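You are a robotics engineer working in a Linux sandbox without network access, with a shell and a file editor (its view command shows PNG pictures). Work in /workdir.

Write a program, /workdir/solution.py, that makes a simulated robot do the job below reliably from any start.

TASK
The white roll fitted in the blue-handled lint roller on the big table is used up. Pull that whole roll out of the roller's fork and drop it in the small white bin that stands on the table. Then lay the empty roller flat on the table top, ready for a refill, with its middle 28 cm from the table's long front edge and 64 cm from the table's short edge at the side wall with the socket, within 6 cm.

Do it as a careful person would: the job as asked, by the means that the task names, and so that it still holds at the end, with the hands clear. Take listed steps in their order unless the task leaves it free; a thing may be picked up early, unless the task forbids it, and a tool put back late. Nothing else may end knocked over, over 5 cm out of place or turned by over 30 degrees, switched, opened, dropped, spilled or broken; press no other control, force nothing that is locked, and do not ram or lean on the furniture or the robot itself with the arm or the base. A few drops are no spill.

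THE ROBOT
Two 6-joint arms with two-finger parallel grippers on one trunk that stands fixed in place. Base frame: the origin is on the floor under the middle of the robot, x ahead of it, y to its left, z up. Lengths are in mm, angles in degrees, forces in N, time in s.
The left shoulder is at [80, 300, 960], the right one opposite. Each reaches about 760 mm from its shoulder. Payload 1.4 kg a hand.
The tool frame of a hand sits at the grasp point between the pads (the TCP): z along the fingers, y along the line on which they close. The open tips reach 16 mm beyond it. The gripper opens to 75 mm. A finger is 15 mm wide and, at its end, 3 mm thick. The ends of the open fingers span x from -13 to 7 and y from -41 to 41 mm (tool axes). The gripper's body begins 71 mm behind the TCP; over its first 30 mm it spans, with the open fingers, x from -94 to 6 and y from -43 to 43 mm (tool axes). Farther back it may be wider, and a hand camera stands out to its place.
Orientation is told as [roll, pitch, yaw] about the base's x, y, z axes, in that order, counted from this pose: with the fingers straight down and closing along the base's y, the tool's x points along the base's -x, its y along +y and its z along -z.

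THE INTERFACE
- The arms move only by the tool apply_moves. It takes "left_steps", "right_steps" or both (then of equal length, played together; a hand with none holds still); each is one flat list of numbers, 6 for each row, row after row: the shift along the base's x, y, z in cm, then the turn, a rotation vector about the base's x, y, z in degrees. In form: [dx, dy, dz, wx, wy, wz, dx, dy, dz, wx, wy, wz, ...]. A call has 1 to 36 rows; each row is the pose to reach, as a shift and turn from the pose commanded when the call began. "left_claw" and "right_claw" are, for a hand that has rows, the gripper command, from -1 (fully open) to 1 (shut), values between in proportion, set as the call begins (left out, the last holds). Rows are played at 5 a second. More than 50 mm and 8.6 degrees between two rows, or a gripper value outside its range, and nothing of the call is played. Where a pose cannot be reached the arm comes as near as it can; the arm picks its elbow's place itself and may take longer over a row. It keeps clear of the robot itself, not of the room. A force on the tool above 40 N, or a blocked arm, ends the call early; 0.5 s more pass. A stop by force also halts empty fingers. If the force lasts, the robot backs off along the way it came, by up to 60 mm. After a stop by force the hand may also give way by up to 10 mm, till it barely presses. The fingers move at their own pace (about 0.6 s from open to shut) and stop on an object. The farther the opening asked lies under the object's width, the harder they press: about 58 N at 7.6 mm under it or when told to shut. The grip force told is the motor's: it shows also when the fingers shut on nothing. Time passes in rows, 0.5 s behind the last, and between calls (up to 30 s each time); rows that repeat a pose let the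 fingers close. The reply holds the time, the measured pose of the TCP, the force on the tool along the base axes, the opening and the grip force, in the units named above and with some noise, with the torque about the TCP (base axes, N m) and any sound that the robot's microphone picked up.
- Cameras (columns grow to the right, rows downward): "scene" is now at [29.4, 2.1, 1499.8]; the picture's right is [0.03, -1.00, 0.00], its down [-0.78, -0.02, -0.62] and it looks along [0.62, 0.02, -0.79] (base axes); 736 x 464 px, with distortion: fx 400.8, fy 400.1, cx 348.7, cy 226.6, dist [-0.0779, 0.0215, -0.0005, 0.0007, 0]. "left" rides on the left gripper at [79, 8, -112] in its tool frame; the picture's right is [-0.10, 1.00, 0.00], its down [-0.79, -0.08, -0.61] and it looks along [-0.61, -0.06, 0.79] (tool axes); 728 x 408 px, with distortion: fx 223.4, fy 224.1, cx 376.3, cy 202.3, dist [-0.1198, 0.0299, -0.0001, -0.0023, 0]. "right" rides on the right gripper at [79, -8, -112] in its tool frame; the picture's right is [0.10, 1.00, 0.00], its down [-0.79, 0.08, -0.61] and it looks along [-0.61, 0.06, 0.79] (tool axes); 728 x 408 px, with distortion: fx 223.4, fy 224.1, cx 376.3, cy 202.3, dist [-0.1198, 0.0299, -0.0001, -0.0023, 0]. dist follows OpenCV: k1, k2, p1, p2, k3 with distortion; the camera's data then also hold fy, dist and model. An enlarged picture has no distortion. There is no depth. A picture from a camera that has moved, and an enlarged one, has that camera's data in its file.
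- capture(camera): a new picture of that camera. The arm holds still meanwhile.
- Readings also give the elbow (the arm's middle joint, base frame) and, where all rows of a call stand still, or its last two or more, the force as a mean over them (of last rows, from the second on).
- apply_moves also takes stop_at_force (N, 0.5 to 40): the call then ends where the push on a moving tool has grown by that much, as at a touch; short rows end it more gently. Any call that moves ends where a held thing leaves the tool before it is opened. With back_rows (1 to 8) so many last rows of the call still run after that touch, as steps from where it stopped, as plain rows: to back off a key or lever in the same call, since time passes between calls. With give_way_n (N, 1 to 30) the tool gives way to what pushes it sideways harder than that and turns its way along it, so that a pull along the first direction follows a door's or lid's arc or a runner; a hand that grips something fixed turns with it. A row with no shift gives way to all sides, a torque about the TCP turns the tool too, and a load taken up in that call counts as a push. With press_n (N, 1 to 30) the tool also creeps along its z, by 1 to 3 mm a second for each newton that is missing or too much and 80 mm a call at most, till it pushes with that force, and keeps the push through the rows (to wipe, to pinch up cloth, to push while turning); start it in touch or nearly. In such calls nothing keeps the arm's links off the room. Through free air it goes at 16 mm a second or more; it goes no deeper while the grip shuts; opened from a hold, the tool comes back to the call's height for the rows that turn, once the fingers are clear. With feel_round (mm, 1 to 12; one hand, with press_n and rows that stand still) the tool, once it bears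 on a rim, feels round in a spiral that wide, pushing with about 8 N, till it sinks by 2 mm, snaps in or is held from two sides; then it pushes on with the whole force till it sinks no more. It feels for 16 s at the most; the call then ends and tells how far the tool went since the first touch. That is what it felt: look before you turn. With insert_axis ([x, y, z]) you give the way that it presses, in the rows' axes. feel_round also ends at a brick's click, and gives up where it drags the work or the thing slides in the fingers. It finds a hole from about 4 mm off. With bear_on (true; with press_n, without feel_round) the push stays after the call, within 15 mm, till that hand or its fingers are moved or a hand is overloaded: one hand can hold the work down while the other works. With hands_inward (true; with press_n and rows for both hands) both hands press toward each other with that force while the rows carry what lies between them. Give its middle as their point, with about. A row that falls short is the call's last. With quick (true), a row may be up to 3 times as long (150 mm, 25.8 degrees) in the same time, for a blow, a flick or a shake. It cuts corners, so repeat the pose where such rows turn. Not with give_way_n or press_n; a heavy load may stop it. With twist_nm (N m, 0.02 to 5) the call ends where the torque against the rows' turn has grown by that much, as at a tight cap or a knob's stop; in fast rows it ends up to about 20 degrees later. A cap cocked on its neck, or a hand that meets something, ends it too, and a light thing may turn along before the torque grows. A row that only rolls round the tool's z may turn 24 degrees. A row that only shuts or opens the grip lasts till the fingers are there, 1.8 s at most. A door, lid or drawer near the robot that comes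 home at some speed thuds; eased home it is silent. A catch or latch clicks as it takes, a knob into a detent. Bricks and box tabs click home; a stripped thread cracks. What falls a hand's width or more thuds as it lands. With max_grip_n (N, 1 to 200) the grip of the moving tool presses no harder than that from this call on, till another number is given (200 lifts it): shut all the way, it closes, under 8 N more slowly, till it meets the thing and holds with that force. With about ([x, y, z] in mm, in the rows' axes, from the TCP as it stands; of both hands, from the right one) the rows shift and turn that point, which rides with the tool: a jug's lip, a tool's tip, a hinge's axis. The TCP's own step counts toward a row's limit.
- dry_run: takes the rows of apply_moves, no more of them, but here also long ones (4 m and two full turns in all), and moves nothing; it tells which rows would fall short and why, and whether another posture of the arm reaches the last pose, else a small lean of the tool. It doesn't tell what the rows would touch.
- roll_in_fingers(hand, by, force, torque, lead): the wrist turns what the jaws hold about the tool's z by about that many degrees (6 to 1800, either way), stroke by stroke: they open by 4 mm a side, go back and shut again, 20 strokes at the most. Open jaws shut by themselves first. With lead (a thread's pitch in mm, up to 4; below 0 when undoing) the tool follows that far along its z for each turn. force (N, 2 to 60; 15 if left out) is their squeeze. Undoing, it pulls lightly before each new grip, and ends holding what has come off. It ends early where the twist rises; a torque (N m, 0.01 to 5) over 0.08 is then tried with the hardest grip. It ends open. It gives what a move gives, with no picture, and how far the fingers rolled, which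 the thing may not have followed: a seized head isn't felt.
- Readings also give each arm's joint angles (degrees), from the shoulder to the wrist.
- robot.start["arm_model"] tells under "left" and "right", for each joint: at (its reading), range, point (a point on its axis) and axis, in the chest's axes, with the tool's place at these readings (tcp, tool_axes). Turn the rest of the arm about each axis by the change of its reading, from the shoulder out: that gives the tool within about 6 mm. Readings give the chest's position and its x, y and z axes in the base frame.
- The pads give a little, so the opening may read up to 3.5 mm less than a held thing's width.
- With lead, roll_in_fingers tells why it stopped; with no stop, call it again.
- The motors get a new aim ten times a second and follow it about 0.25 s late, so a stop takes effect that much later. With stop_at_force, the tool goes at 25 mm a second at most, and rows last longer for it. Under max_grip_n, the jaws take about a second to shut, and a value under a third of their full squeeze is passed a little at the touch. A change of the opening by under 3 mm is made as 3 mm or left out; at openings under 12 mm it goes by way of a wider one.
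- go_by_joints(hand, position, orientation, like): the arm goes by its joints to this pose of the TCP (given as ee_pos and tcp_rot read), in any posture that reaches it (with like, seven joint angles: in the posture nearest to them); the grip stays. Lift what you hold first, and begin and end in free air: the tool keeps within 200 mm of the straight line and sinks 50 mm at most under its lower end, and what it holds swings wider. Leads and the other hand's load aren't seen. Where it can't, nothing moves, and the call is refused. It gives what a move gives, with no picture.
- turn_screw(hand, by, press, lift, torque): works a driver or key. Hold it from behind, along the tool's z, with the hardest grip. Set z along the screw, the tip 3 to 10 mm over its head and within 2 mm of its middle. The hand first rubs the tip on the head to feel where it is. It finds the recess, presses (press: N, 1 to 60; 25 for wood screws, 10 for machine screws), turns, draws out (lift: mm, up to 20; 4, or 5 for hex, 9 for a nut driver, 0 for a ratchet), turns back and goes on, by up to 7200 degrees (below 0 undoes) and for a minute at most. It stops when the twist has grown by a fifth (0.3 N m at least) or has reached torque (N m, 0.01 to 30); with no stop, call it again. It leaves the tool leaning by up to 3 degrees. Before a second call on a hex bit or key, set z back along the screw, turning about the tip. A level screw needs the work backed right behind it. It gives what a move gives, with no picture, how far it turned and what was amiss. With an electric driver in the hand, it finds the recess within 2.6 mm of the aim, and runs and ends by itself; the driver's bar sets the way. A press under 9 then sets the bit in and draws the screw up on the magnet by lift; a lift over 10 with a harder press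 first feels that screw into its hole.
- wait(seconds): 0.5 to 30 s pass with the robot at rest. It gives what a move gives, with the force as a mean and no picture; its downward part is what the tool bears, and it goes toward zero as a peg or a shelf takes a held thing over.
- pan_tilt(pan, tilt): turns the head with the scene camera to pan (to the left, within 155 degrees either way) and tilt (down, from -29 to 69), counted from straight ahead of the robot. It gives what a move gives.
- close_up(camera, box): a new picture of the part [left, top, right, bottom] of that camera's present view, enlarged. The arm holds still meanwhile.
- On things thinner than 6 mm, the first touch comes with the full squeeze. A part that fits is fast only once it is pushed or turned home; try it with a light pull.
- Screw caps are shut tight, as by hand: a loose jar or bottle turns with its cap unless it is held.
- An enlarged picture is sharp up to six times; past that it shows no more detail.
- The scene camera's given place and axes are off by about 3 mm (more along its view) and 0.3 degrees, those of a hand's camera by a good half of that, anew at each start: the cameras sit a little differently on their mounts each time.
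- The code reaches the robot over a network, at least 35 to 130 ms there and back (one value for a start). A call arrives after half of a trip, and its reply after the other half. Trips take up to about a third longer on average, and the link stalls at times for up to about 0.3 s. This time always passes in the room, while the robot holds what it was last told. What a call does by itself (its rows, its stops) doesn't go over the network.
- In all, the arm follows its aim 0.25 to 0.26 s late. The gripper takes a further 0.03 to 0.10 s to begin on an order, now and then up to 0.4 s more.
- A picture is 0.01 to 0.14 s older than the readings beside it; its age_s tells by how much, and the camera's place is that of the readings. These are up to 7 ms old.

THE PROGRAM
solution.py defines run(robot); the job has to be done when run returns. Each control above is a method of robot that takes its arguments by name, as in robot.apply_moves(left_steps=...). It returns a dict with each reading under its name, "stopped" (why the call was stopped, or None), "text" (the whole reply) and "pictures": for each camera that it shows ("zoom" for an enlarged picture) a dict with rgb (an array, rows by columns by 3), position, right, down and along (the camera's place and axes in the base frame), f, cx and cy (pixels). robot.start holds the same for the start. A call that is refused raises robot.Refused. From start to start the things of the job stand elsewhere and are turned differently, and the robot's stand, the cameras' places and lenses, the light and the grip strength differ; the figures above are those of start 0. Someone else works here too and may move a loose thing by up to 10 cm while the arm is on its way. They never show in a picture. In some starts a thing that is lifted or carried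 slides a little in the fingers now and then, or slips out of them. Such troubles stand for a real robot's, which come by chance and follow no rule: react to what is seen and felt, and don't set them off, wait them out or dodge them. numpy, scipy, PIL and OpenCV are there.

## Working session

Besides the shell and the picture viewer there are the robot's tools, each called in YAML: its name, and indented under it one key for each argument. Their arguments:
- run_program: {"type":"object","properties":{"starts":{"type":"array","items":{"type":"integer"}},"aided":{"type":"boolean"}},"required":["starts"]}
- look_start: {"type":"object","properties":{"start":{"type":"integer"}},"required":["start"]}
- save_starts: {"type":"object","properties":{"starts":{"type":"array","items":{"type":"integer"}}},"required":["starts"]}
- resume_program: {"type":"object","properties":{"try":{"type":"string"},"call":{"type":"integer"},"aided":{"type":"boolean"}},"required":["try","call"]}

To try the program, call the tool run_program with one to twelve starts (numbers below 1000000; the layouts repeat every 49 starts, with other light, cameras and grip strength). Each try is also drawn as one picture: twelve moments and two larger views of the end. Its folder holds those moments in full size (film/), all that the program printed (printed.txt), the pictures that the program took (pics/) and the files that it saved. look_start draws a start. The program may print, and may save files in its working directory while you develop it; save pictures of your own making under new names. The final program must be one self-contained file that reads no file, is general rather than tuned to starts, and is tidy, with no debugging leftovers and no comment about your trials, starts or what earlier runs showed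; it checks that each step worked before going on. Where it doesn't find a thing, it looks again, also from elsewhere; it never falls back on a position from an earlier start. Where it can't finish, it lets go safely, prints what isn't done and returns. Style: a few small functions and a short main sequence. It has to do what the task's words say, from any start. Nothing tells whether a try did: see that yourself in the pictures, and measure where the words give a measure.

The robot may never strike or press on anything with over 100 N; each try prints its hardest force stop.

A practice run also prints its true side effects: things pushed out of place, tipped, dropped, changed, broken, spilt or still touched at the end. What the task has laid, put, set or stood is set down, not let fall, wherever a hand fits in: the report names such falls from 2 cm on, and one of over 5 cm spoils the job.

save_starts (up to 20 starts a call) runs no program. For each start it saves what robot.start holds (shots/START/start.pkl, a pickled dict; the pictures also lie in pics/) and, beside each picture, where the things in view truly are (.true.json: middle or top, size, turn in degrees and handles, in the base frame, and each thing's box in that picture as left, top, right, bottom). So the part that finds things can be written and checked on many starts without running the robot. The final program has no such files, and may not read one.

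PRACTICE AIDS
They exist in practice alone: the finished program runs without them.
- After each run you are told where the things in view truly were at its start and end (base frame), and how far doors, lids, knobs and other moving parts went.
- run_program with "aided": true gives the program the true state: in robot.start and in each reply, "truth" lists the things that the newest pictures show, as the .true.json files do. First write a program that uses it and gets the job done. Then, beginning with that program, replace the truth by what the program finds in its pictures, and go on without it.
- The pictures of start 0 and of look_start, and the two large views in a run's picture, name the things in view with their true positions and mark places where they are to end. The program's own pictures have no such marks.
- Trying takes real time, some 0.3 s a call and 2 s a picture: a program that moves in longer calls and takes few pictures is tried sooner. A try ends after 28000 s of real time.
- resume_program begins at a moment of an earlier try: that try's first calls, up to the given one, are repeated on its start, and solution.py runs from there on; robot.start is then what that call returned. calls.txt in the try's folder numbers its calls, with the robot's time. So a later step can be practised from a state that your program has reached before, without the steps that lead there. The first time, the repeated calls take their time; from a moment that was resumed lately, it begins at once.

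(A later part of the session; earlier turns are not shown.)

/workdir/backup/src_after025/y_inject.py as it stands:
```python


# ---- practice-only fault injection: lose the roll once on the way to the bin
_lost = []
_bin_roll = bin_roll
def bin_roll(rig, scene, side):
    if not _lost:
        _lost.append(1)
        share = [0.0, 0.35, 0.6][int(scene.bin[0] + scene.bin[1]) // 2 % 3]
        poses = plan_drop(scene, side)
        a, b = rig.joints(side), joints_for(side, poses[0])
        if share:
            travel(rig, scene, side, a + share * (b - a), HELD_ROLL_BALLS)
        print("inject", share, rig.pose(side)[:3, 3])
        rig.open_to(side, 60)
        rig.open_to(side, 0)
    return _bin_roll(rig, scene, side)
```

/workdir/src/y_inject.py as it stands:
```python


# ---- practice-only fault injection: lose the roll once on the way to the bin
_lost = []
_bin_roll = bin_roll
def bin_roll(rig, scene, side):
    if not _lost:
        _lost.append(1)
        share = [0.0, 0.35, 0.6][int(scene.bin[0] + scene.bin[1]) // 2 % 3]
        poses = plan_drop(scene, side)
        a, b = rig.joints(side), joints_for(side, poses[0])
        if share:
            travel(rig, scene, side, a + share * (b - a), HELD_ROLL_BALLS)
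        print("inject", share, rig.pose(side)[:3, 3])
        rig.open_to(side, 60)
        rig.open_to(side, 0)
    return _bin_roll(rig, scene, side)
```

View /tmp/m.png

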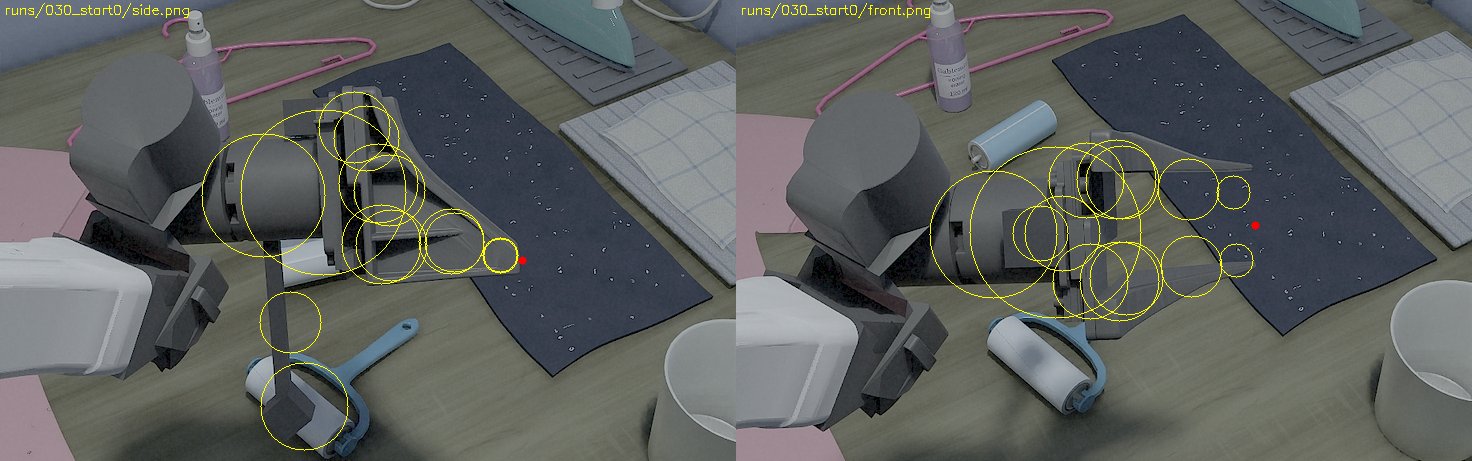

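```bash
cd /workdir && ls && cat build.sh && wc -l src/* && cat src/a_kin.py
```

```text
backup
build.sh
exp_cal.py
lg.sh
lib0.py
mos.py
moved.py
ov.py
pics
runs
shots
solution.py
src
start0
t1.py
t10.py
t11.py
t12.py
t13.py
t14.py
t15.py
t16.py
t17.py
t18.py
t19.py
t2.py
t20.py
t21.py
t3.py
t4.py
t5.py
t6.py
t7.py
t8.py
t9.py
tab.py
util.py
v
#!/bin/bash
cd /workdir
python3 - "$1" <<'PY'
import sys
parts=[open(f'src/{n}.py').read().strip('\n') for n in ('a_kin','b_see','c_plan','d_act')]
text='\n\n\n'.join(parts)+'\n'
if sys.argv[1]=='inject': text+=open('src/y_inject.py').read()
if sys.argv[1]!='final': text+=open('src/z_debug.py').read()
open('solution.py','w').write(text)
compile(text,'solution.py','exec')
print(len(text.split('\n')),'lines')
PY
  133 src/a_kin.py
  305 src/b_see.py
  232 src/c_plan.py
  339 src/d_act.py
   17 src/y_inject.py
   58 src/z_debug.py
 1084 total
"""Pull the used roll out of the lint roller, drop it in the bin, lay the empty roller at its place.

Lengths are in mm, angles in degrees, forces in N. Poses are 4x4 matrices in the base frame;
the geometry functions also take stacks of them. The roller's own frame lies on the table under
the middle of the axle, with x along the handle and z up.
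"""
import itertools
import re
from collections import namedtuple

import cv2
import numpy as np
from scipy import ndimage
from scipy.optimize import least_squares
from scipy.spatial.transform import Rotation

# ---------------------------------------------------------------- the job and its things

FROM_FRONT, FROM_SIDE, TOLERANCE = 280.0, 640.0, 60.0
TABLE_Z = 760.0
BIN_HEIGHT, BIN_FOOT, BIN_RIM = 120.0, 48.0, 61.0
ROLL_RADIUS, ROLL_HALF = 19.0, 50.0
ROLLER_MIDDLE = np.array([73.0, 0.0, 0.0])
HANDLE_WIDTHS, FORK_WIDTHS, ROLL_WIDTHS = (12.0, 23.0), (5.0, 16.0), (30.0, 44.0)
WORK_CENTRE = np.array([450.0, 60.0])
HOLDER, PULLER = "left", "right"
MOST_STEPS = 12


class Trouble(Exception):
    """A step did not work; the scene has to be looked at again."""


# ---------------------------------------------------------------- poses and the arms' build

ARM_AXIS = {"left": np.array([60.0, 300.0, 960.0]), "right": np.array([60.0, -300.0, 960.0])}
SHOULDER, UPPER_ARM, FOREARM, WRIST = 20.0, 264.0, 252.2, 74.0
ELBOW_STRAIGHT = 13.74
TCP_OFFSET = np.array([44.0, 0.0, 166.3])
JOINT_LOW = np.array([-140.0, -30.0, 22.0, -88.0, -88.0, -118.0])
JOINT_HIGH = np.array([140.0, 118.0, 160.0, 88.0, 88.0, 118.0])
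JOINT_STIFFNESS = np.array([80.0, 80.0, 80.0, 10.0, 10.0, 10.0]) * 1000  # N mm per radian
UP = np.array([0.0, 0.0, 1.0])
DOWN = np.diag([-1.0, 1.0, -1.0, 1.0])


def shift(x=0.0, y=0.0, z=0.0):
    offset = np.stack(np.broadcast_arrays(x, y, z), -1)
    pose = np.tile(np.eye(4), offset.shape[:-1] + (1, 1))
    pose[..., :3, 3] = offset
    return pose


def turn(axis, angle):
    angle = np.radians(angle)
    i, j = {"x": (1, 2), "y": (2, 0), "z": (0, 1)}[axis]
    pose = np.tile(np.eye(4), np.shape(angle) + (1, 1))
    pose[..., i, i] = pose[..., j, j] = np.cos(angle)
    pose[..., j, i], pose[..., i, j] = np.sin(angle), -np.sin(angle)
    return pose


def on_table(x, y, angle):
    return shift(x, y, TABLE_Z) @ turn("z", angle)


def heading(pose):
    return np.degrees(np.arctan2(pose[..., 1, 0], pose[..., 0, 0]))


def place(pose, points):
    """Points given in the frame of a pose, in the base frame."""
    points = np.asarray(points, float)
    if points.ndim == 1:
        return pose[..., :3, :3] @ points + pose[..., :3, 3]
    return points @ np.swapaxes(pose[..., :3, :3], -1, -2) + pose[..., None, :3, 3]


def difference(start, end):
    """The shift and the rotation vector, in the base's axes, that lead from one pose to another."""
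    spin = Rotation.from_matrix(end[:3, :3] @ start[:3, :3].T).as_rotvec(degrees=True)
    return np.concatenate([end[:3, 3] - start[:3, 3], spin])


def moved(pose, change):
    result = shift(*change[:3]) @ pose
    result[:3, :3] = Rotation.from_rotvec(change[3:], degrees=True).as_matrix() @ pose[:3, :3]
    return result


def links(side, joints):
    """The frames of the elbow, of the wrist's two links and of the tool."""
    swing, lean, bend, pitch, yaw, roll = np.moveaxis(joints, -1, 0)
    elbow = (shift(*ARM_AXIS[side]) @ turn("z", swing) @ shift(x=SHOULDER) @ turn("y", lean)
             @ shift(z=UPPER_ARM) @ turn("y", bend - ELBOW_STRAIGHT))
    wrist = elbow @ shift(z=FOREARM) @ turn("y", pitch + ELBOW_STRAIGHT - 180) @ shift(z=-WRIST)
    tool = wrist @ turn("x", yaw) @ turn("z", roll) @ DOWN @ shift(*TCP_OFFSET)
    return elbow, wrist, tool


def tool_pose(side, joints):
    return links(side, joints)[2]


def joints_for(side, tool):
    """The elbow-up joint angles for a tool pose; beyond the arm's reach the elbow is straight."""
    wrist = place(tool, -TCP_OFFSET) - ARM_AXIS[side]
    swing = np.degrees(np.arctan2(wrist[..., 1], wrist[..., 0]))
    m = turn("z", -swing) @ tool @ DOWN
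    tip = np.arctan2(m[..., 0, 2], m[..., 2, 2])
    out = np.hypot(wrist[..., 0], wrist[..., 1]) - SHOULDER + WRIST * np.sin(tip)
    up = wrist[..., 2] + WRIST * np.cos(tip)
    bend = np.arccos(np.clip((out**2 + up**2 - UPPER_ARM**2 - FOREARM**2)
                             / (2 * UPPER_ARM * FOREARM), -1, 1))
    lean = np.arctan2(out, up) - np.arctan2(FOREARM * np.sin(bend), UPPER_ARM + FOREARM * np.cos(bend))
    bend = bend + np.radians(ELBOW_STRAIGHT)
    angles = [lean, bend, tip + np.pi - lean - bend, -np.arcsin(np.clip(m[..., 1, 2], -1, 1)),
              np.arctan2(m[..., 1, 0], m[..., 1, 1])]
    return np.stack([swing] + [np.degrees(a) for a in angles], -1)


def joint_room(joints):
    """Degrees left to the nearest joint limit, where 2 mm short of the full stretch count as one."""
    slack = (UPPER_ARM + FOREARM) * (1 - np.cos(np.radians(joints[..., 2] - ELBOW_STRAIGHT) / 2))
    return np.minimum(np.minimum(joints - JOINT_LOW, JOINT_HIGH - joints).min(-1), slack / 2)


def pushing(side, tool, force):
    """The pose to command so that the soft arm stays at a pose and exerts a force there."""
    joints = joints_for(side, tool)
    nearby = tool_pose(side, joints[..., None, :] + 0.01 * np.eye(6))[..., :3, 3]
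    levers = (nearby - tool_pose(side, joints)[..., None, :3, 3]) / np.radians(0.01)
    return tool_pose(side, joints + np.degrees(levers @ force / JOINT_STIFFNESS))
```

```bash
cd /workdir && cat src/c_plan.py
```

```text
# ---------------------------------------------------------------- planning

# The arm as balls (x, y, z, radius) in the frames of the elbow, the wrist and the tool.
ELBOW_BALLS = np.array([[0.2 * (z - 250), 0, z, 46] for z in (0, 60, 120, 180, 240)])
WRIST_BALLS = np.array([[0, 0, 0, 40], [70, 0, 10, 42], [30, 0, 50, 42]])
HAND_BALLS = np.array(
    [[x, y * sign, z, r] for sign in (1, -1) for x, y, z, r in
     [(-3, 20, 4, 10), (-12, 22, -22, 18), (-12, 28, -60, 22), (-45, 28, -60, 22), (-76, 26, -72, 20)]]
    + [[-44, 0, -95, 48], [-44, 0, -130, 36], [30, 0, -118, 18], [79, 0, -112, 26]])
HELD_ROLL_BALLS = np.array([[x, 0, 7, ROLL_RADIUS + 2] for x in (-45, 0, 45)])
RAISED_HEIGHT = 52.0
PLATE_FRONT, PLATE_Z, PLATE_HALF = 175.0, 835.0, 40.0  # the plate on which the arms stand
LIFT, CLEAR, HOVER = 24.0, 55.0, 80.0  # heights for carrying, for leaving and for the first sight
JOINT_STEP = np.array([3.5, 3.5, 4.0, 5.5, 5.5, 5.5])
PARK = {"left": np.array([45.0, 15, 95, 60, 0, 0]), "right": np.array([-45.0, 15, 95, 60, 0, 0])}

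Carry = namedtuple("Carry", "side grasp path")


def table_grasp(x, y, camera_turn, tilt):
    """The tool's pose in a thing's frame, with the fingertips on the table to both sides of a point."""
    tips = shift(x, y, 7 * abs(np.sin(np.radians(tilt))))
    return tips @ turn("z", camera_turn) @ turn("y", -tilt) @ DOWN @ shift(z=-16)


def roll_grasp(camera_turn, tilt, lean):
    """The tool's pose in the roll's frame, leaning about its axis, with the lower fingertip on the table."""
    at_axis = shift(z=ROLL_RADIUS) @ turn("y", lean) @ turn("z", camera_turn) @ turn("y", -tilt) @ DOWN
    lowest = place(at_axis, list(itertools.product((-7, 7), (-29, 29), [0])))[:, 2].min()
    return at_axis @ shift(z=lowest / -at_axis[2, 2] - 16)


# For the pull the hands lean apart, and the puller comes and goes on a slant.
HOLD_GRASP = table_grasp(70, 0, 180, 37)
PULL_GRASP = roll_grasp(-90, 0, -20)
PULL_WAY = np.array([-0.5, 0.0, 1.0])
MOST_PULL, MOST_PRESS = 24, 28
MOST_LEAD = 120.0  # of a command over the hand; with more, the robot takes the arm to be blocked

# The roller is best carried by its handle, else by its tail or, when empty, by an arm of its fork.
CARRY_GRASPS = [table_grasp(x, 0, camera_turn, tilt) for x, camera_turn, tilt in
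                ((70, 180, 0), (68, 180, 30), (70, 0, 0), (78, 0, 30), (78, 0, 38))]
FORK_GRASPS = [table_grasp(x, 56 * arm, camera_turn - 8 * arm, tilt) for x, camera_turn, tilt in
               ((14, 180, 0), (14, 0, 0), (11, 180, 30), (17, 0, 30)) for arm in (-1, 1)]
TAIL_GRASPS = [table_grasp(125, 0, 180, tilt) for tilt in (0, 35)]
ROLL_GRASPS = [roll_grasp(camera_turn, tilt, lean)
               for tilt in (0, 15, 30) for lean in (0, -20, 20) for camera_turn in (-90, 90)]


def carried(pose, balls):
    centres = place(pose, balls[:, :3])
    return np.concatenate([centres, np.broadcast_to(balls[:, 3:], centres.shape[:-1] + (1,))], -1)


def arm_balls(side, joints, load=HELD_ROLL_BALLS[:0]):
    sets = (ELBOW_BALLS, WRIST_BALLS, np.vstack([HAND_BALLS, load]))
    return np.concatenate([carried(frame, balls) for frame, balls in zip(links(side, joints), sets)], -2)


def whole_arm(side, joints):
    upper = np.linspace([*ARM_AXIS[side], 46], [*links(side, joints)[0][:3, 3], 52], 5)
    return np.vstack([upper, arm_balls(side, joints, HELD_ROLL_BALLS)])


def map_value(table_map, balls):
    cells = np.rint((balls[..., :2] - GRID[0, 0]) / CELL).astype(int)
    return table_map[cells[..., 0].clip(0, len(GRID) - 1), cells[..., 1].clip(0, GRID.shape[1] - 1)]


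def room_gap(scene, balls):
    """The least gap between balls and the bin, the raised things on the table or the robot's plate."""
    height, radius = balls[..., 2] - TABLE_Z, balls[..., 3]
    beside = np.linalg.norm(balls[..., :2] - scene.bin, axis=-1) - bin_radius(height)
    to_bin = np.hypot(beside.clip(0), (height - BIN_HEIGHT).clip(0))
    to_things = np.hypot(map_value(scene.raised, balls), (height - RAISED_HEIGHT).clip(0))
    to_plate = np.hypot((balls[..., 0] - PLATE_FRONT).clip(0), (np.abs(balls[..., 2] - PLATE_Z) - PLATE_HALF).clip(0))
    return (np.min([to_bin, to_things, to_plate], axis=0) - radius).min(-1)


def ball_gaps(one, other):
    distance = np.linalg.norm(one[..., :, None, :3] - other[..., None, :, :3], axis=-1)
    return distance - one[..., :, None, 3] - other[..., None, :, 3]


def arm_ease(scene, side, tool, heights=(0, HOVER / 2, HOVER)):
    """How freely an arm takes poses and those above them: its least gap, a degree of joint room as 3 mm.

    Poses like those at which a step has failed twice are a last resort.
    """
    ease = np.inf
    for height in heights:
        joints = joints_for(side, shift(z=height) @ tool)
        ease = np.minimum(ease, np.minimum(3 * joint_room(joints), room_gap(scene, arm_balls(side, joints))))
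    failures = sum(np.abs((tool - pose) * [100, 100, 100, 1]).max((-1, -2)) < 35
                   for hand, pose in scene.failed if hand == side)
    return np.where(failures > 1, np.minimum(ease, 2), ease)


def lying_ease(scene, poses):
    """How freely the roller lies at poses on the bare table."""
    balls = carried(poses, FOOTPRINT[scene.roller.loaded])
    return np.minimum((map_value(scene.bare, balls) - balls[..., 3]).min(-1), room_gap(scene, balls))


def off_goal(scene, poses):
    return np.linalg.norm(place(poses, ROLLER_MIDDLE)[..., :2] - scene.goal, axis=-1)


def press_limit(tool):
    """How hard the holder can press down at a pose."""
    return MOST_LEAD / np.linalg.norm((pushing(HOLDER, tool, -UP) - tool)[..., :3, 3], axis=-1).clip(1)


def pull_ease(scene, poses):
    """How freely both arms can pull the roll out with the roller at these poses."""
    holder, puller = (arm_balls(side, joints_for(side, poses @ grasp))
                      for side, grasp in ((HOLDER, HOLD_GRASP), (PULLER, PULL_GRASP)))
    gaps = ball_gaps(holder, puller)
    gaps[..., -len(HAND_BALLS):, -len(HAND_BALLS):] = np.inf  # the two grasps keep the hands apart
    pressing = pushing(HOLDER, poses @ HOLD_GRASP, -MOST_PRESS * UP)
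    to_bin = np.linalg.norm((poses @ PULL_GRASP)[..., :2, 3] - scene.bin, axis=-1)
    return np.min([arm_ease(scene, HOLDER, poses @ HOLD_GRASP), arm_ease(scene, HOLDER, pressing, [0]) + 20,
                   arm_ease(scene, PULLER, poses @ PULL_GRASP), gaps.min((-1, -2)), (to_bin - 100) / 3.5,
                   4 * (press_limit(poses @ HOLD_GRASP) - 20), lying_ease(scene, poses) + 15,
                   off_goal(scene, poses) - 60], axis=0)


def roller_poses(xs, ys, angles):
    """Poses with the roller's middle at all these places and headings."""
    return on_table(*np.array(list(itertools.product(xs, ys, angles))).T) @ shift(*-ROLLER_MIDDLE)


def carry_path(scene, side, grasp, target):
    """The freest low path for the gripped roller, straight or bowed: its ease and the roller's poses."""
    ends = np.array([scene.roller.pose, target])
    joints = joints_for(side, ends @ grasp)
    by_wrist = np.diff(joints[:, 0] + joints[:, 5])[0]
    spin = (np.diff(heading(ends))[0] - by_wrist + 180) % 360 - 180 + by_wrist
    start, end = place(ends, ROLLER_MIDDLE)[:, :2]
    count = int(max(np.linalg.norm(end - start) / 15, abs(spin) / 6, 8)) + 1
    share = np.linspace(0, 1, count)[:, None]
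    bows = np.array([(0, 0), *(r * turn("z", a)[:2, 0] for r in (40, 80, 130) for a in range(0, 360, 45))])
    track = start + share * (end - start) + np.sin(np.pi * share) * bows[:, None]
    paths = on_table(track[..., 0], track[..., 1], heading(ends[0]) + share[:, 0] * spin) @ shift(*-ROLLER_MIDDLE)
    ease = np.minimum(arm_ease(scene, side, paths @ grasp, [LIFT]), lying_ease(scene, paths) + 20)
    ease = np.minimum(ease, room_gap(scene, carried(paths, FOOTPRINT[scene.roller.loaded]))).min(1)
    best = np.argmax(np.minimum(ease, 30) - 0.02 * np.linalg.norm(bows, axis=1))
    return ease[best], paths[best]


def plan_carry(scene, targets, worth, grasps, enough):
    """The best one-handed move of the roller to one of the targets, each worth so much ease; or None."""
    targets, worth = targets[worth > 0], worth[worth > 0]
    change = np.linalg.inv(scene.roller.pose) @ targets
    effort = np.abs(heading(change)) / 90 + np.linalg.norm(change[:, :2, 3], axis=1) / 200
    options = []
    for side, (rank, grasp) in itertools.product(ARM_AXIS, enumerate(grasps)):
        at_start = arm_ease(scene, side, scene.roller.pose @ grasp)
        if at_start > 0:
            ease = np.minimum(np.minimum(worth, arm_ease(scene, side, targets @ grasp)), min(at_start + 10, enough))
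            cost = effort + 0.5 * rank
            options += [(ease[i], cost[i], side, grasp, targets[i]) for i in np.argsort(cost - ease)[:12]]
    best, best_score = None, -np.inf
    for ease, cost, side, grasp, target in sorted(options, key=lambda o: o[1] - o[0]):
        if ease > 0 and ease - cost > best_score:
            on_way, path = carry_path(scene, side, grasp, target)
            if on_way > 0 and min(ease, on_way + 10) - cost > best_score:
                best, best_score = Carry(side, grasp, path), min(ease, on_way + 10) - cost
    return best


def plan_to_work_place(scene):
    """A move that brings the roller to where both hands can work on it; None if there is little to gain."""
    ease = pull_ease(scene, scene.roller.pose)
    if ease > 16:
        return None
    targets = roller_poses(np.arange(280, 521, 15), np.arange(-30, 241, 15), np.arange(70, 161, 10))
    worth = pull_ease(scene, targets)
    plan = plan_carry(scene, targets, worth, CARRY_GRASPS, 40) or plan_carry(scene, targets, worth, TAIL_GRASPS, 40)
    return plan if plan and (ease <= 0 or pull_ease(scene, plan.path[-1]) > ease + 10) else None


def plan_to_goal(scene):
    """A move that lays the roller as near to its place as bin and reach allow; None if there is little to gain."""
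    off = off_goal(scene, scene.roller.pose)
    if off < 20:
        return None
    steps = np.arange(-48, 49, 8)
    targets = roller_poses(scene.goal[0] + steps, scene.goal[1] + steps, np.arange(0, 360, 10))
    worth = np.minimum(lying_ease(scene, targets), 30 - 0.6 * off_goal(scene, targets))
    plan = plan_carry(scene, targets, worth, CARRY_GRASPS + FORK_GRASPS + TAIL_GRASPS, 30)
    return plan if plan and off_goal(scene, plan.path[-1]) < off - 10 else None


def plan_travel(scene, side, start, end, other_arm, load):
    """Joint angles for a free move: up, across higher than the bin, and down, clear of the other arm."""
    best, best_score = None, -np.inf
    for rises in itertools.product(range(0, 29, 7), repeat=2):
        vias = [q + [0, -rise, 0, np.clip(JOINT_HIGH[3] - 4 - q[3], 0, rise), 0, 0]
                for q, rise in zip((start, end), rises)]
        up, across, down = (np.linspace(a, b, int(np.ceil(np.max(np.abs(b - a) / JOINT_STEP))) + 1)
                            for a, b in zip((start, *vias), (*vias, end)))
        path = np.vstack([up, across[1:], down[1:]])
        balls = arm_balls(side, path, load)
        lowest = (balls[..., 2] - balls[..., 3]).min(-1) - TABLE_Z
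        gap = np.minimum(ball_gaps(balls, other_arm).min((-1, -2)), room_gap(scene, balls) if scene else np.inf)
        over_bin = lowest[len(up) - 1:][:len(across)].min() - BIN_HEIGHT
        score = min(gap.min() - min(gap[0], gap[-1], 45), 0) + 0.5 * min(over_bin - 25, 0) - 0.15 * sum(rises)
        if score > best_score:
            best, best_score = path, score
    return best


def plan_drop(scene, side):
    """Poses with the roll nearly upright: short of the bin, over it, and in its mouth; or None."""
    azimuth, tilt = np.array(list(itertools.product(range(-120, 121, 10), (55, 65, 75)))).T
    mouth = shift(*scene.bin, TABLE_Z + BIN_HEIGHT + 28) @ turn("z", azimuth)
    hand = turn("y", -tilt) @ DOWN @ shift(z=-7)
    lead = 0.6 * ROLL_HALF * np.cos(np.radians(tilt))
    poses = np.array([mouth @ shift(lead - back, 0, up) @ hand for back, up in ((50, 85), (0, 80), (0, 0))])
    joints = joints_for(side, poses)
    room = joint_room(joints).min(0)
    best = np.argmax(np.minimum(room, 15) + 0.2 * tilt - 0.05 * np.abs(joints[-1, :, 4]))
    return poses[:, best] if room[best] > 0 else None


def plan_fetch(scene):
    """The hand and the grasp for taking up the loose roll, or None."""
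    options = [(arm_ease(scene, side, scene.loose_roll @ grasp), side, grasp)
               for side in ARM_AXIS if plan_drop(scene, side) is not None for grasp in ROLL_GRASPS]
    ease, side, grasp = max(options, key=lambda option: min(option[0], 20), default=(0, None, None))
    return (side, grasp) if ease > 0 else None
```

```bash
cd /workdir && cat src/d_act.py
```

```text
# ---------------------------------------------------------------- moving

class Rig:
    """The robot with its last readings and the poses last commanded, from which a move's rows count."""

    def __init__(self, robot):
        self.robot, self.state = robot, robot.start
        self.aim = {side: self.pose(side) for side in ARM_AXIS}
        self.way_out = {}  # for a hand that is down among the things
        self.taken_at = {}  # for a hand that has shut on something
        self.grasps = []  # hand and pose, of the step under way
        self.failed = []  # the same, of steps that were broken off

    def pose(self, side):
        roll, pitch, yaw = self.state[side + "_tcp_rot"]
        return shift(*self.state[side + "_ee_pos"]) @ turn("z", yaw) @ turn("y", pitch) @ turn("x", roll) @ DOWN

    def height(self, side):
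        return self.state[side + "_ee_pos"][2]

    def gap(self, side):
        return self.state[side + "_finger_gap"]

    def heard(self, sound):
        return bool(re.search("heard:.*" + sound, self.state["text"]))

    def lag(self, side):
        return np.linalg.norm(difference(self.pose(side), self.aim[side]))

    def joints(self, side):
        return joints_for(side, self.pose(side))

    def follow(self, side, poses, step=45.0, **options):
        """Command the hand through poses, in rows of at most so many mm."""
        rows = [self.aim[side]]
        for pose in poses:
            start, change = rows[-1], difference(rows[-1], pose)
            count = int(max(np.linalg.norm(change[:3]) / step, np.linalg.norm(change[3:]) / 7.0)) + 1
            rows += [moved(start, change * i / count) for i in range(1, count + 1)]
        while len(rows) > 1:
            part = rows[1:19]
            steps = np.array([difference(self.aim[side], pose) for pose in part]) * [0.1, 0.1, 0.1, 1, 1, 1]
            self.state = self.robot.apply_moves(**{side + "_steps": steps.ravel().tolist()}, **options)
            if self.state["stopped"]:
                self.aim = {arm: self.pose(arm) for arm in ARM_AXIS}
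                raise Trouble(self.state["stopped"])
            played, short = self.rows_played(len(part))
            back = difference(rows[played], rows[played - 1])
            self.aim[side] = moved(rows[played], back * min(short / (np.linalg.norm(back[:3]) + 0.1), 1))
            if short > 3:
                raise Trouble(f"a pose is out of the {side} arm's reach")
            rows = rows[played:]

    def rows_played(self, asked):
        """The last row that the move played, and by how much it fell short."""
        short = re.search(r"row (\d+):.*?short by ([\d.]+) mm", self.state["text"])
        return (int(short[1]), float(short[2])) if short else (asked, 0.0)

    def nudge(self, side, offset, step=25.0):
        self.follow(side, [shift(*offset) @ self.aim[side]], step)

    def reach(self, side, target, tolerance=2.0):
        """Bring the hand's reading to a pose in free air, making up for the arm's sag and friction."""
        for _ in range(4):
            miss = difference(self.pose(side), target)
            if np.linalg.norm(miss) < tolerance:
                return
            self.follow(side, [moved(self.aim[side], miss * (1.0 if np.linalg.norm(miss) > 12 else 0.8))], 25)
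            if self.lag(side) > 30:
                raise Trouble(f"something holds the {side} hand back")

    def open_to(self, side, opening):
        self.follow(side, [self.aim[side]] * 5, **{side + "_claw": 1 - opening / 37.5})

    def picture(self, camera):
        return self.robot.capture(camera=camera)["pictures"][camera]

    def close_up(self, picture, point, size):
        """An enlarged picture of the scene camera's view, so many mm to each side of a point."""
        rows, columns = picture["rgb"].shape[:2]
        half = size * picture["f"] / np.linalg.norm(point - picture["position"]) * np.array([columns / rows, 1])
        centre = np.clip(pixels(picture, point), half, [columns, rows] - half)
        box = [int(value) for value in (*(centre - half), *(centre + half))]
        return self.robot.close_up(camera="scene", box=box)["pictures"]["zoom"]


def travel(rig, scene, side, joints, load=HELD_ROLL_BALLS[:0]):
    """Move an arm through free air, where it has to be near its aim."""
    if rig.lag(side) > 25:
        rig.aim[side] = rig.pose(side)
    other = "left" if side == "right" else "right"
    path = plan_travel(scene, side, rig.joints(side), joints, arm_balls(other, rig.joints(other)), load)
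    rig.follow(side, tool_pose(side, path[1:]))


def park(rig, scene, side):
    if np.abs(rig.joints(side) - PARK[side]).max() > 10:
        travel(rig, scene, side, PARK[side])


def touch_down(rig, side, expected, way=UP):
    """Lower the hand till it stops following, and take the push off again; gives its height over the expected."""
    heights = [rig.height(side)]

    def stalled(steps):
        return len(heights) > steps and heights[-1 - steps] - heights[-1] < 1.4 * steps

    while not (stalled(2) and rig.state[side + "_contact_force"][2] > 4.5 or stalled(5)):
        if heights[-1] < expected - 25:
            raise Trouble("the table is not felt")
        rig.nudge(side, -4 * way)
        heights.append(rig.height(side))
    rig.nudge(side, 10 * way)
    return heights[-1] - expected


# ---------------------------------------------------------------- looking round

HEAD_POSES = [(-8, 53), (-22, 46), (6, 60), (-14, 64), (14, 48)]


def find_roller(rig, picture, wood):
    rough = spot_roller(picture, wood)
    if rough is None:
        return None
    near = rig.close_up(picture, place(rough, ROLLER_MIDDLE), 130)
    loaded = holds_roll(near, wood_colour(near, place(rough, ROLLER_MIDDLE), 110), rough)
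    pose = fit_roller(near, rough, loaded, np.array([20, 20, 0.01, 0.01, 0.01, 10]))
    return None if pose is None else Roller(pose, loaded)


def look(rig, last):
    """Take in the table with the arms out of the way, from more head poses where something is missing."""
    for side in ARM_AXIS:
        park(rig, last, side)
    goal, bin_at, roller, scene = last.goal if last else None, None, None, None
    for pan, tilt in HEAD_POSES:
        rig.state = rig.robot.pan_tilt(pan=pan, tilt=tilt)
        picture = rig.picture("scene")
        wood = wood_colour(picture, WORK_CENTRE, 170)
        if goal is None and (corner := find_corner(picture, wood)) is not None:
            goal = place(corner, (-FROM_SIDE, FROM_FRONT, 0))[:2]
        bin_at = find_bin(picture, wood) if bin_at is None else bin_at
        roller = roller or find_roller(rig, picture, wood)
        if goal is None or bin_at is None or roller is None:
            continue
        binned = not roller.loaded and roll_in_bin(rig.close_up(picture, np.append(bin_at, TABLE_Z + 100), 80), bin_at)
        scene = Scene(roller, bin_at, goal, *map_table(picture, wood, roller, bin_at), binned, None, rig.failed)
        if roller.loaded or binned or not last:
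            break
        # The roll has gone astray: it is a white thing that was not on the table before.
        was_clear = (last.raised > 15) & ~behind_bin(picture, bin_at)
        scene = scene._replace(raised=last.raised, loose_roll=find_roll(picture, wood, was_clear))
        if scene.loose_roll is not None:
            break
    if scene is None:
        raise Trouble("the table's corner, the bin or the roller is not to be seen")
    return scene


def bin_now(rig, scene):
    """Where the bin stands by now, or None while an arm hides it."""
    picture = blanked(rig.picture("scene"), np.vstack([whole_arm(side, rig.joints(side)) for side in ARM_AXIS]))
    return find_bin(picture, wood_colour(picture, WORK_CENTRE, 220), scene.bin)


def check_bin(rig, scene):
    if (bin_at := bin_now(rig, scene)) is not None and np.linalg.norm(bin_at - scene.bin) > 15:
        raise Trouble("the bin has been moved")


# ---------------------------------------------------------------- taking and leaving

def approach(rig, scene, side, grasp, opening, way=UP, loose_roll=False):
    """Lower the open hand to the table at a grasp, steering by its camera; way leads up in the thing's frame."""
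    seen = pose = scene.loose_roll if loose_roll else scene.roller.pose
    rig.grasps.append((side, pose @ grasp))
    rig.open_to(side, opening)
    travel(rig, scene, side, joints_for(side, pose @ shift(*HOVER * way) @ grasp))
    check_bin(rig, scene)
    for doubt, height in ((14, 45), (4, 16)):
        view = rig.picture(side)
        pose = sight_roll(view, pose, doubt) if loose_roll else sight_roller(view, pose, scene.roller.loaded, doubt)
        if pose is None or np.any(np.abs(difference(seen, pose)) > [38, 38, 38, 15, 15, 20]):
            raise Trouble("the hand's camera does not find it where it was seen")
        rig.way_out[side] = pose[:3, :3] @ way
        rig.reach(side, pose @ shift(*height * way) @ grasp)
    if touch_down(rig, side, (pose @ grasp)[2, 3], rig.way_out[side]) > 15:
        raise Trouble("the fingers do not get down to the table")


def check_hold(rig, side, widths):
    if not widths[0] < rig.gap(side) < widths[1]:
        raise Trouble(f"the {side} hand does not hold its thing")


def grip(rig, side, widths):
    rig.taken_at[side] = rig.pose(side)
    rig.open_to(side, 0)
    check_hold(rig, side, widths)


def let_go(rig, side):
    """Open the fingers a little, and leave the way the hand came."""
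    if rig.taken_at.pop(side, None) is not None:
        rig.open_to(side, np.clip(rig.gap(side) + 15, 36, 75))
    rig.nudge(side, CLEAR * rig.way_out.pop(side, UP))


def withdraw(rig, scene):
    """Free the hands after a step was broken off, setting down what they still hold."""
    for side in (PULLER, HOLDER):
        if side in rig.way_out:
            rig.follow(side, [rig.pose(side)], 10)
        taken_at = rig.taken_at.get(side)
        if taken_at is not None and rig.gap(side) > 4 and rig.height(side) > taken_at[2, 3] + 10:
            if rig.height(side) > taken_at[2, 3] + CLEAR:
                rig.nudge(side, CLEAR * UP)
                travel(rig, scene, side, joints_for(side, shift(z=HOVER) @ taken_at), HELD_ROLL_BALLS)
                rig.reach(side, shift(z=25) @ taken_at, 5)
            touch_down(rig, side, taken_at[2, 3])
        if side in rig.way_out or taken_at is not None:
            let_go(rig, side)


# ---------------------------------------------------------------- the steps

def carry(rig, scene, plan):
    """Lift the roller by a finger's width, move it along the planned path and set it down."""
    side, widths = plan.side, FORK_WIDTHS if abs(plan.grasp[1, 3]) > 30 else HANDLE_WIDTHS
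    approach(rig, scene, side, plan.grasp, 40)
    grip(rig, side, widths)
    check_bin(rig, scene)
    start = rig.pose(side)
    path = shift(*(start - plan.path[0] @ plan.grasp)[:3, 3]) @ plan.path
    poses = path @ np.linalg.inv(path[0]) @ start
    rig.follow(side, shift(z=LIFT + 6) @ poses, 20)
    rig.reach(side, shift(z=LIFT) @ poses[-1], 4)
    check_hold(rig, side, widths)
    touch_down(rig, side, start[2, 3])
    let_go(rig, side)


def pull_roll(rig, scene):
    """Hold the handle down with one hand and pull the roll up out of its clips with the other."""
    approach(rig, scene, HOLDER, HOLD_GRASP, 40)
    grip(rig, HOLDER, HANDLE_WIDTHS)
    rig.follow(HOLDER, [pushing(HOLDER, rig.pose(HOLDER), -10 * UP)], 8)
    approach(rig, scene, PULLER, PULL_GRASP, 53, PULL_WAY)
    grip(rig, PULLER, ROLL_WIDTHS)
    held, gripped = rig.pose(HOLDER), rig.pose(PULLER)
    for force in range(4, MOST_PULL + 1, 2):
        press = min(10 + 1.2 * force, MOST_PRESS, press_limit(held))
        try:
            rig.follow(HOLDER, [pushing(HOLDER, held, -press * UP)], 8)
            rig.follow(PULLER, [pushing(PULLER, gripped, force * rig.way_out[PULLER])], 8)
        except Trouble:  # the jerk with which the clips let go can stop the move
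            if not rig.heard("pop"):
                raise
        if rig.heard("pop") or rig.height(PULLER) > gripped[2, 3] + 25:
            break
    else:
        raise Trouble("the roll does not come out")
    rig.follow(PULLER, [shift(*scene.roller.pose[:3, :3] @ [-55, 0, 70]) @ gripped], 20)
    rig.follow(HOLDER, [rig.pose(HOLDER)], 10)
    let_go(rig, HOLDER)
    park(rig, scene, HOLDER)
    check_hold(rig, PULLER, ROLL_WIDTHS)


def fetch_roll(rig, scene, side, grasp):
    """Take up the roll from the table."""
    approach(rig, scene, side, grasp, 56, loose_roll=True)
    grip(rig, side, ROLL_WIDTHS)
    rig.nudge(side, CLEAR * UP)
    check_hold(rig, side, ROLL_WIDTHS)


def bin_roll(rig, scene, side):
    """Make sure of the bin's place, hold the roll end first into its mouth and let it drop."""
    rig.way_out[side] = UP
    for aside in ((0, 0, 0), (0, 0, 0), (0, -70, 30), (0, 0, 0), (-70, 0, 30), (0, 0, 0)):
        poses = plan_drop(scene, side)
        if poses is None:
            raise Trouble("the bin is out of reach")
        travel(rig, scene, side, joints_for(side, shift(*aside) @ poses[0]), HELD_ROLL_BALLS)
        check_hold(rig, side, ROLL_WIDTHS)
        bin_at = bin_now(rig, scene)
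        if bin_at is not None and np.linalg.norm(bin_at - scene.bin) < 8:
            break
        scene = scene if bin_at is None else scene._replace(bin=bin_at)
    else:
        raise Trouble("the bin is not where it was seen")
    for pose in poses[1:]:
        rig.reach(side, pose, 4)
    let_go(rig, side)


def take_next_step(rig, scene):
    """Do what the scene calls for next; False when there is nothing more that can be done."""
    loaded = scene.roller.loaded
    if loaded and (plan := plan_to_work_place(scene)):
        carry(rig, scene, plan)
    elif loaded and pull_ease(scene, scene.roller.pose) > 0:
        pull_roll(rig, scene)
        bin_roll(rig, scene, PULLER)
    elif scene.loose_roll is not None and (plan := plan_fetch(scene)):
        fetch_roll(rig, scene, *plan)
        bin_roll(rig, scene, plan[0])
    elif not loaded and (plan := plan_to_goal(scene)):
        carry(rig, scene, plan)
    else:
        return False
    return True


def report(scene):
    if scene is None:
        print("Not done: the things of the job were not found.")
        return
    if not scene.binned:
        print("Not done: the roll is " + ("still in the fork." if scene.roller.loaded else "not seen in the bin."))
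    if scene.roller.loaded or off_goal(scene, scene.roller.pose) > TOLERANCE:
        print("Not done: the empty roller does not lie at its place.")


def run(robot):
    rig, scene = Rig(robot), None
    for steps_left in range(MOST_STEPS, -1, -1):
        try:
            withdraw(rig, scene)
            scene = look(rig, scene)
            if not (steps_left and take_next_step(rig, scene)):
                break
        except (Trouble, robot.Refused) as trouble:
            print("Step broken off:", trouble)
            rig.failed += rig.grasps
        rig.grasps = []
    report(scene)
```

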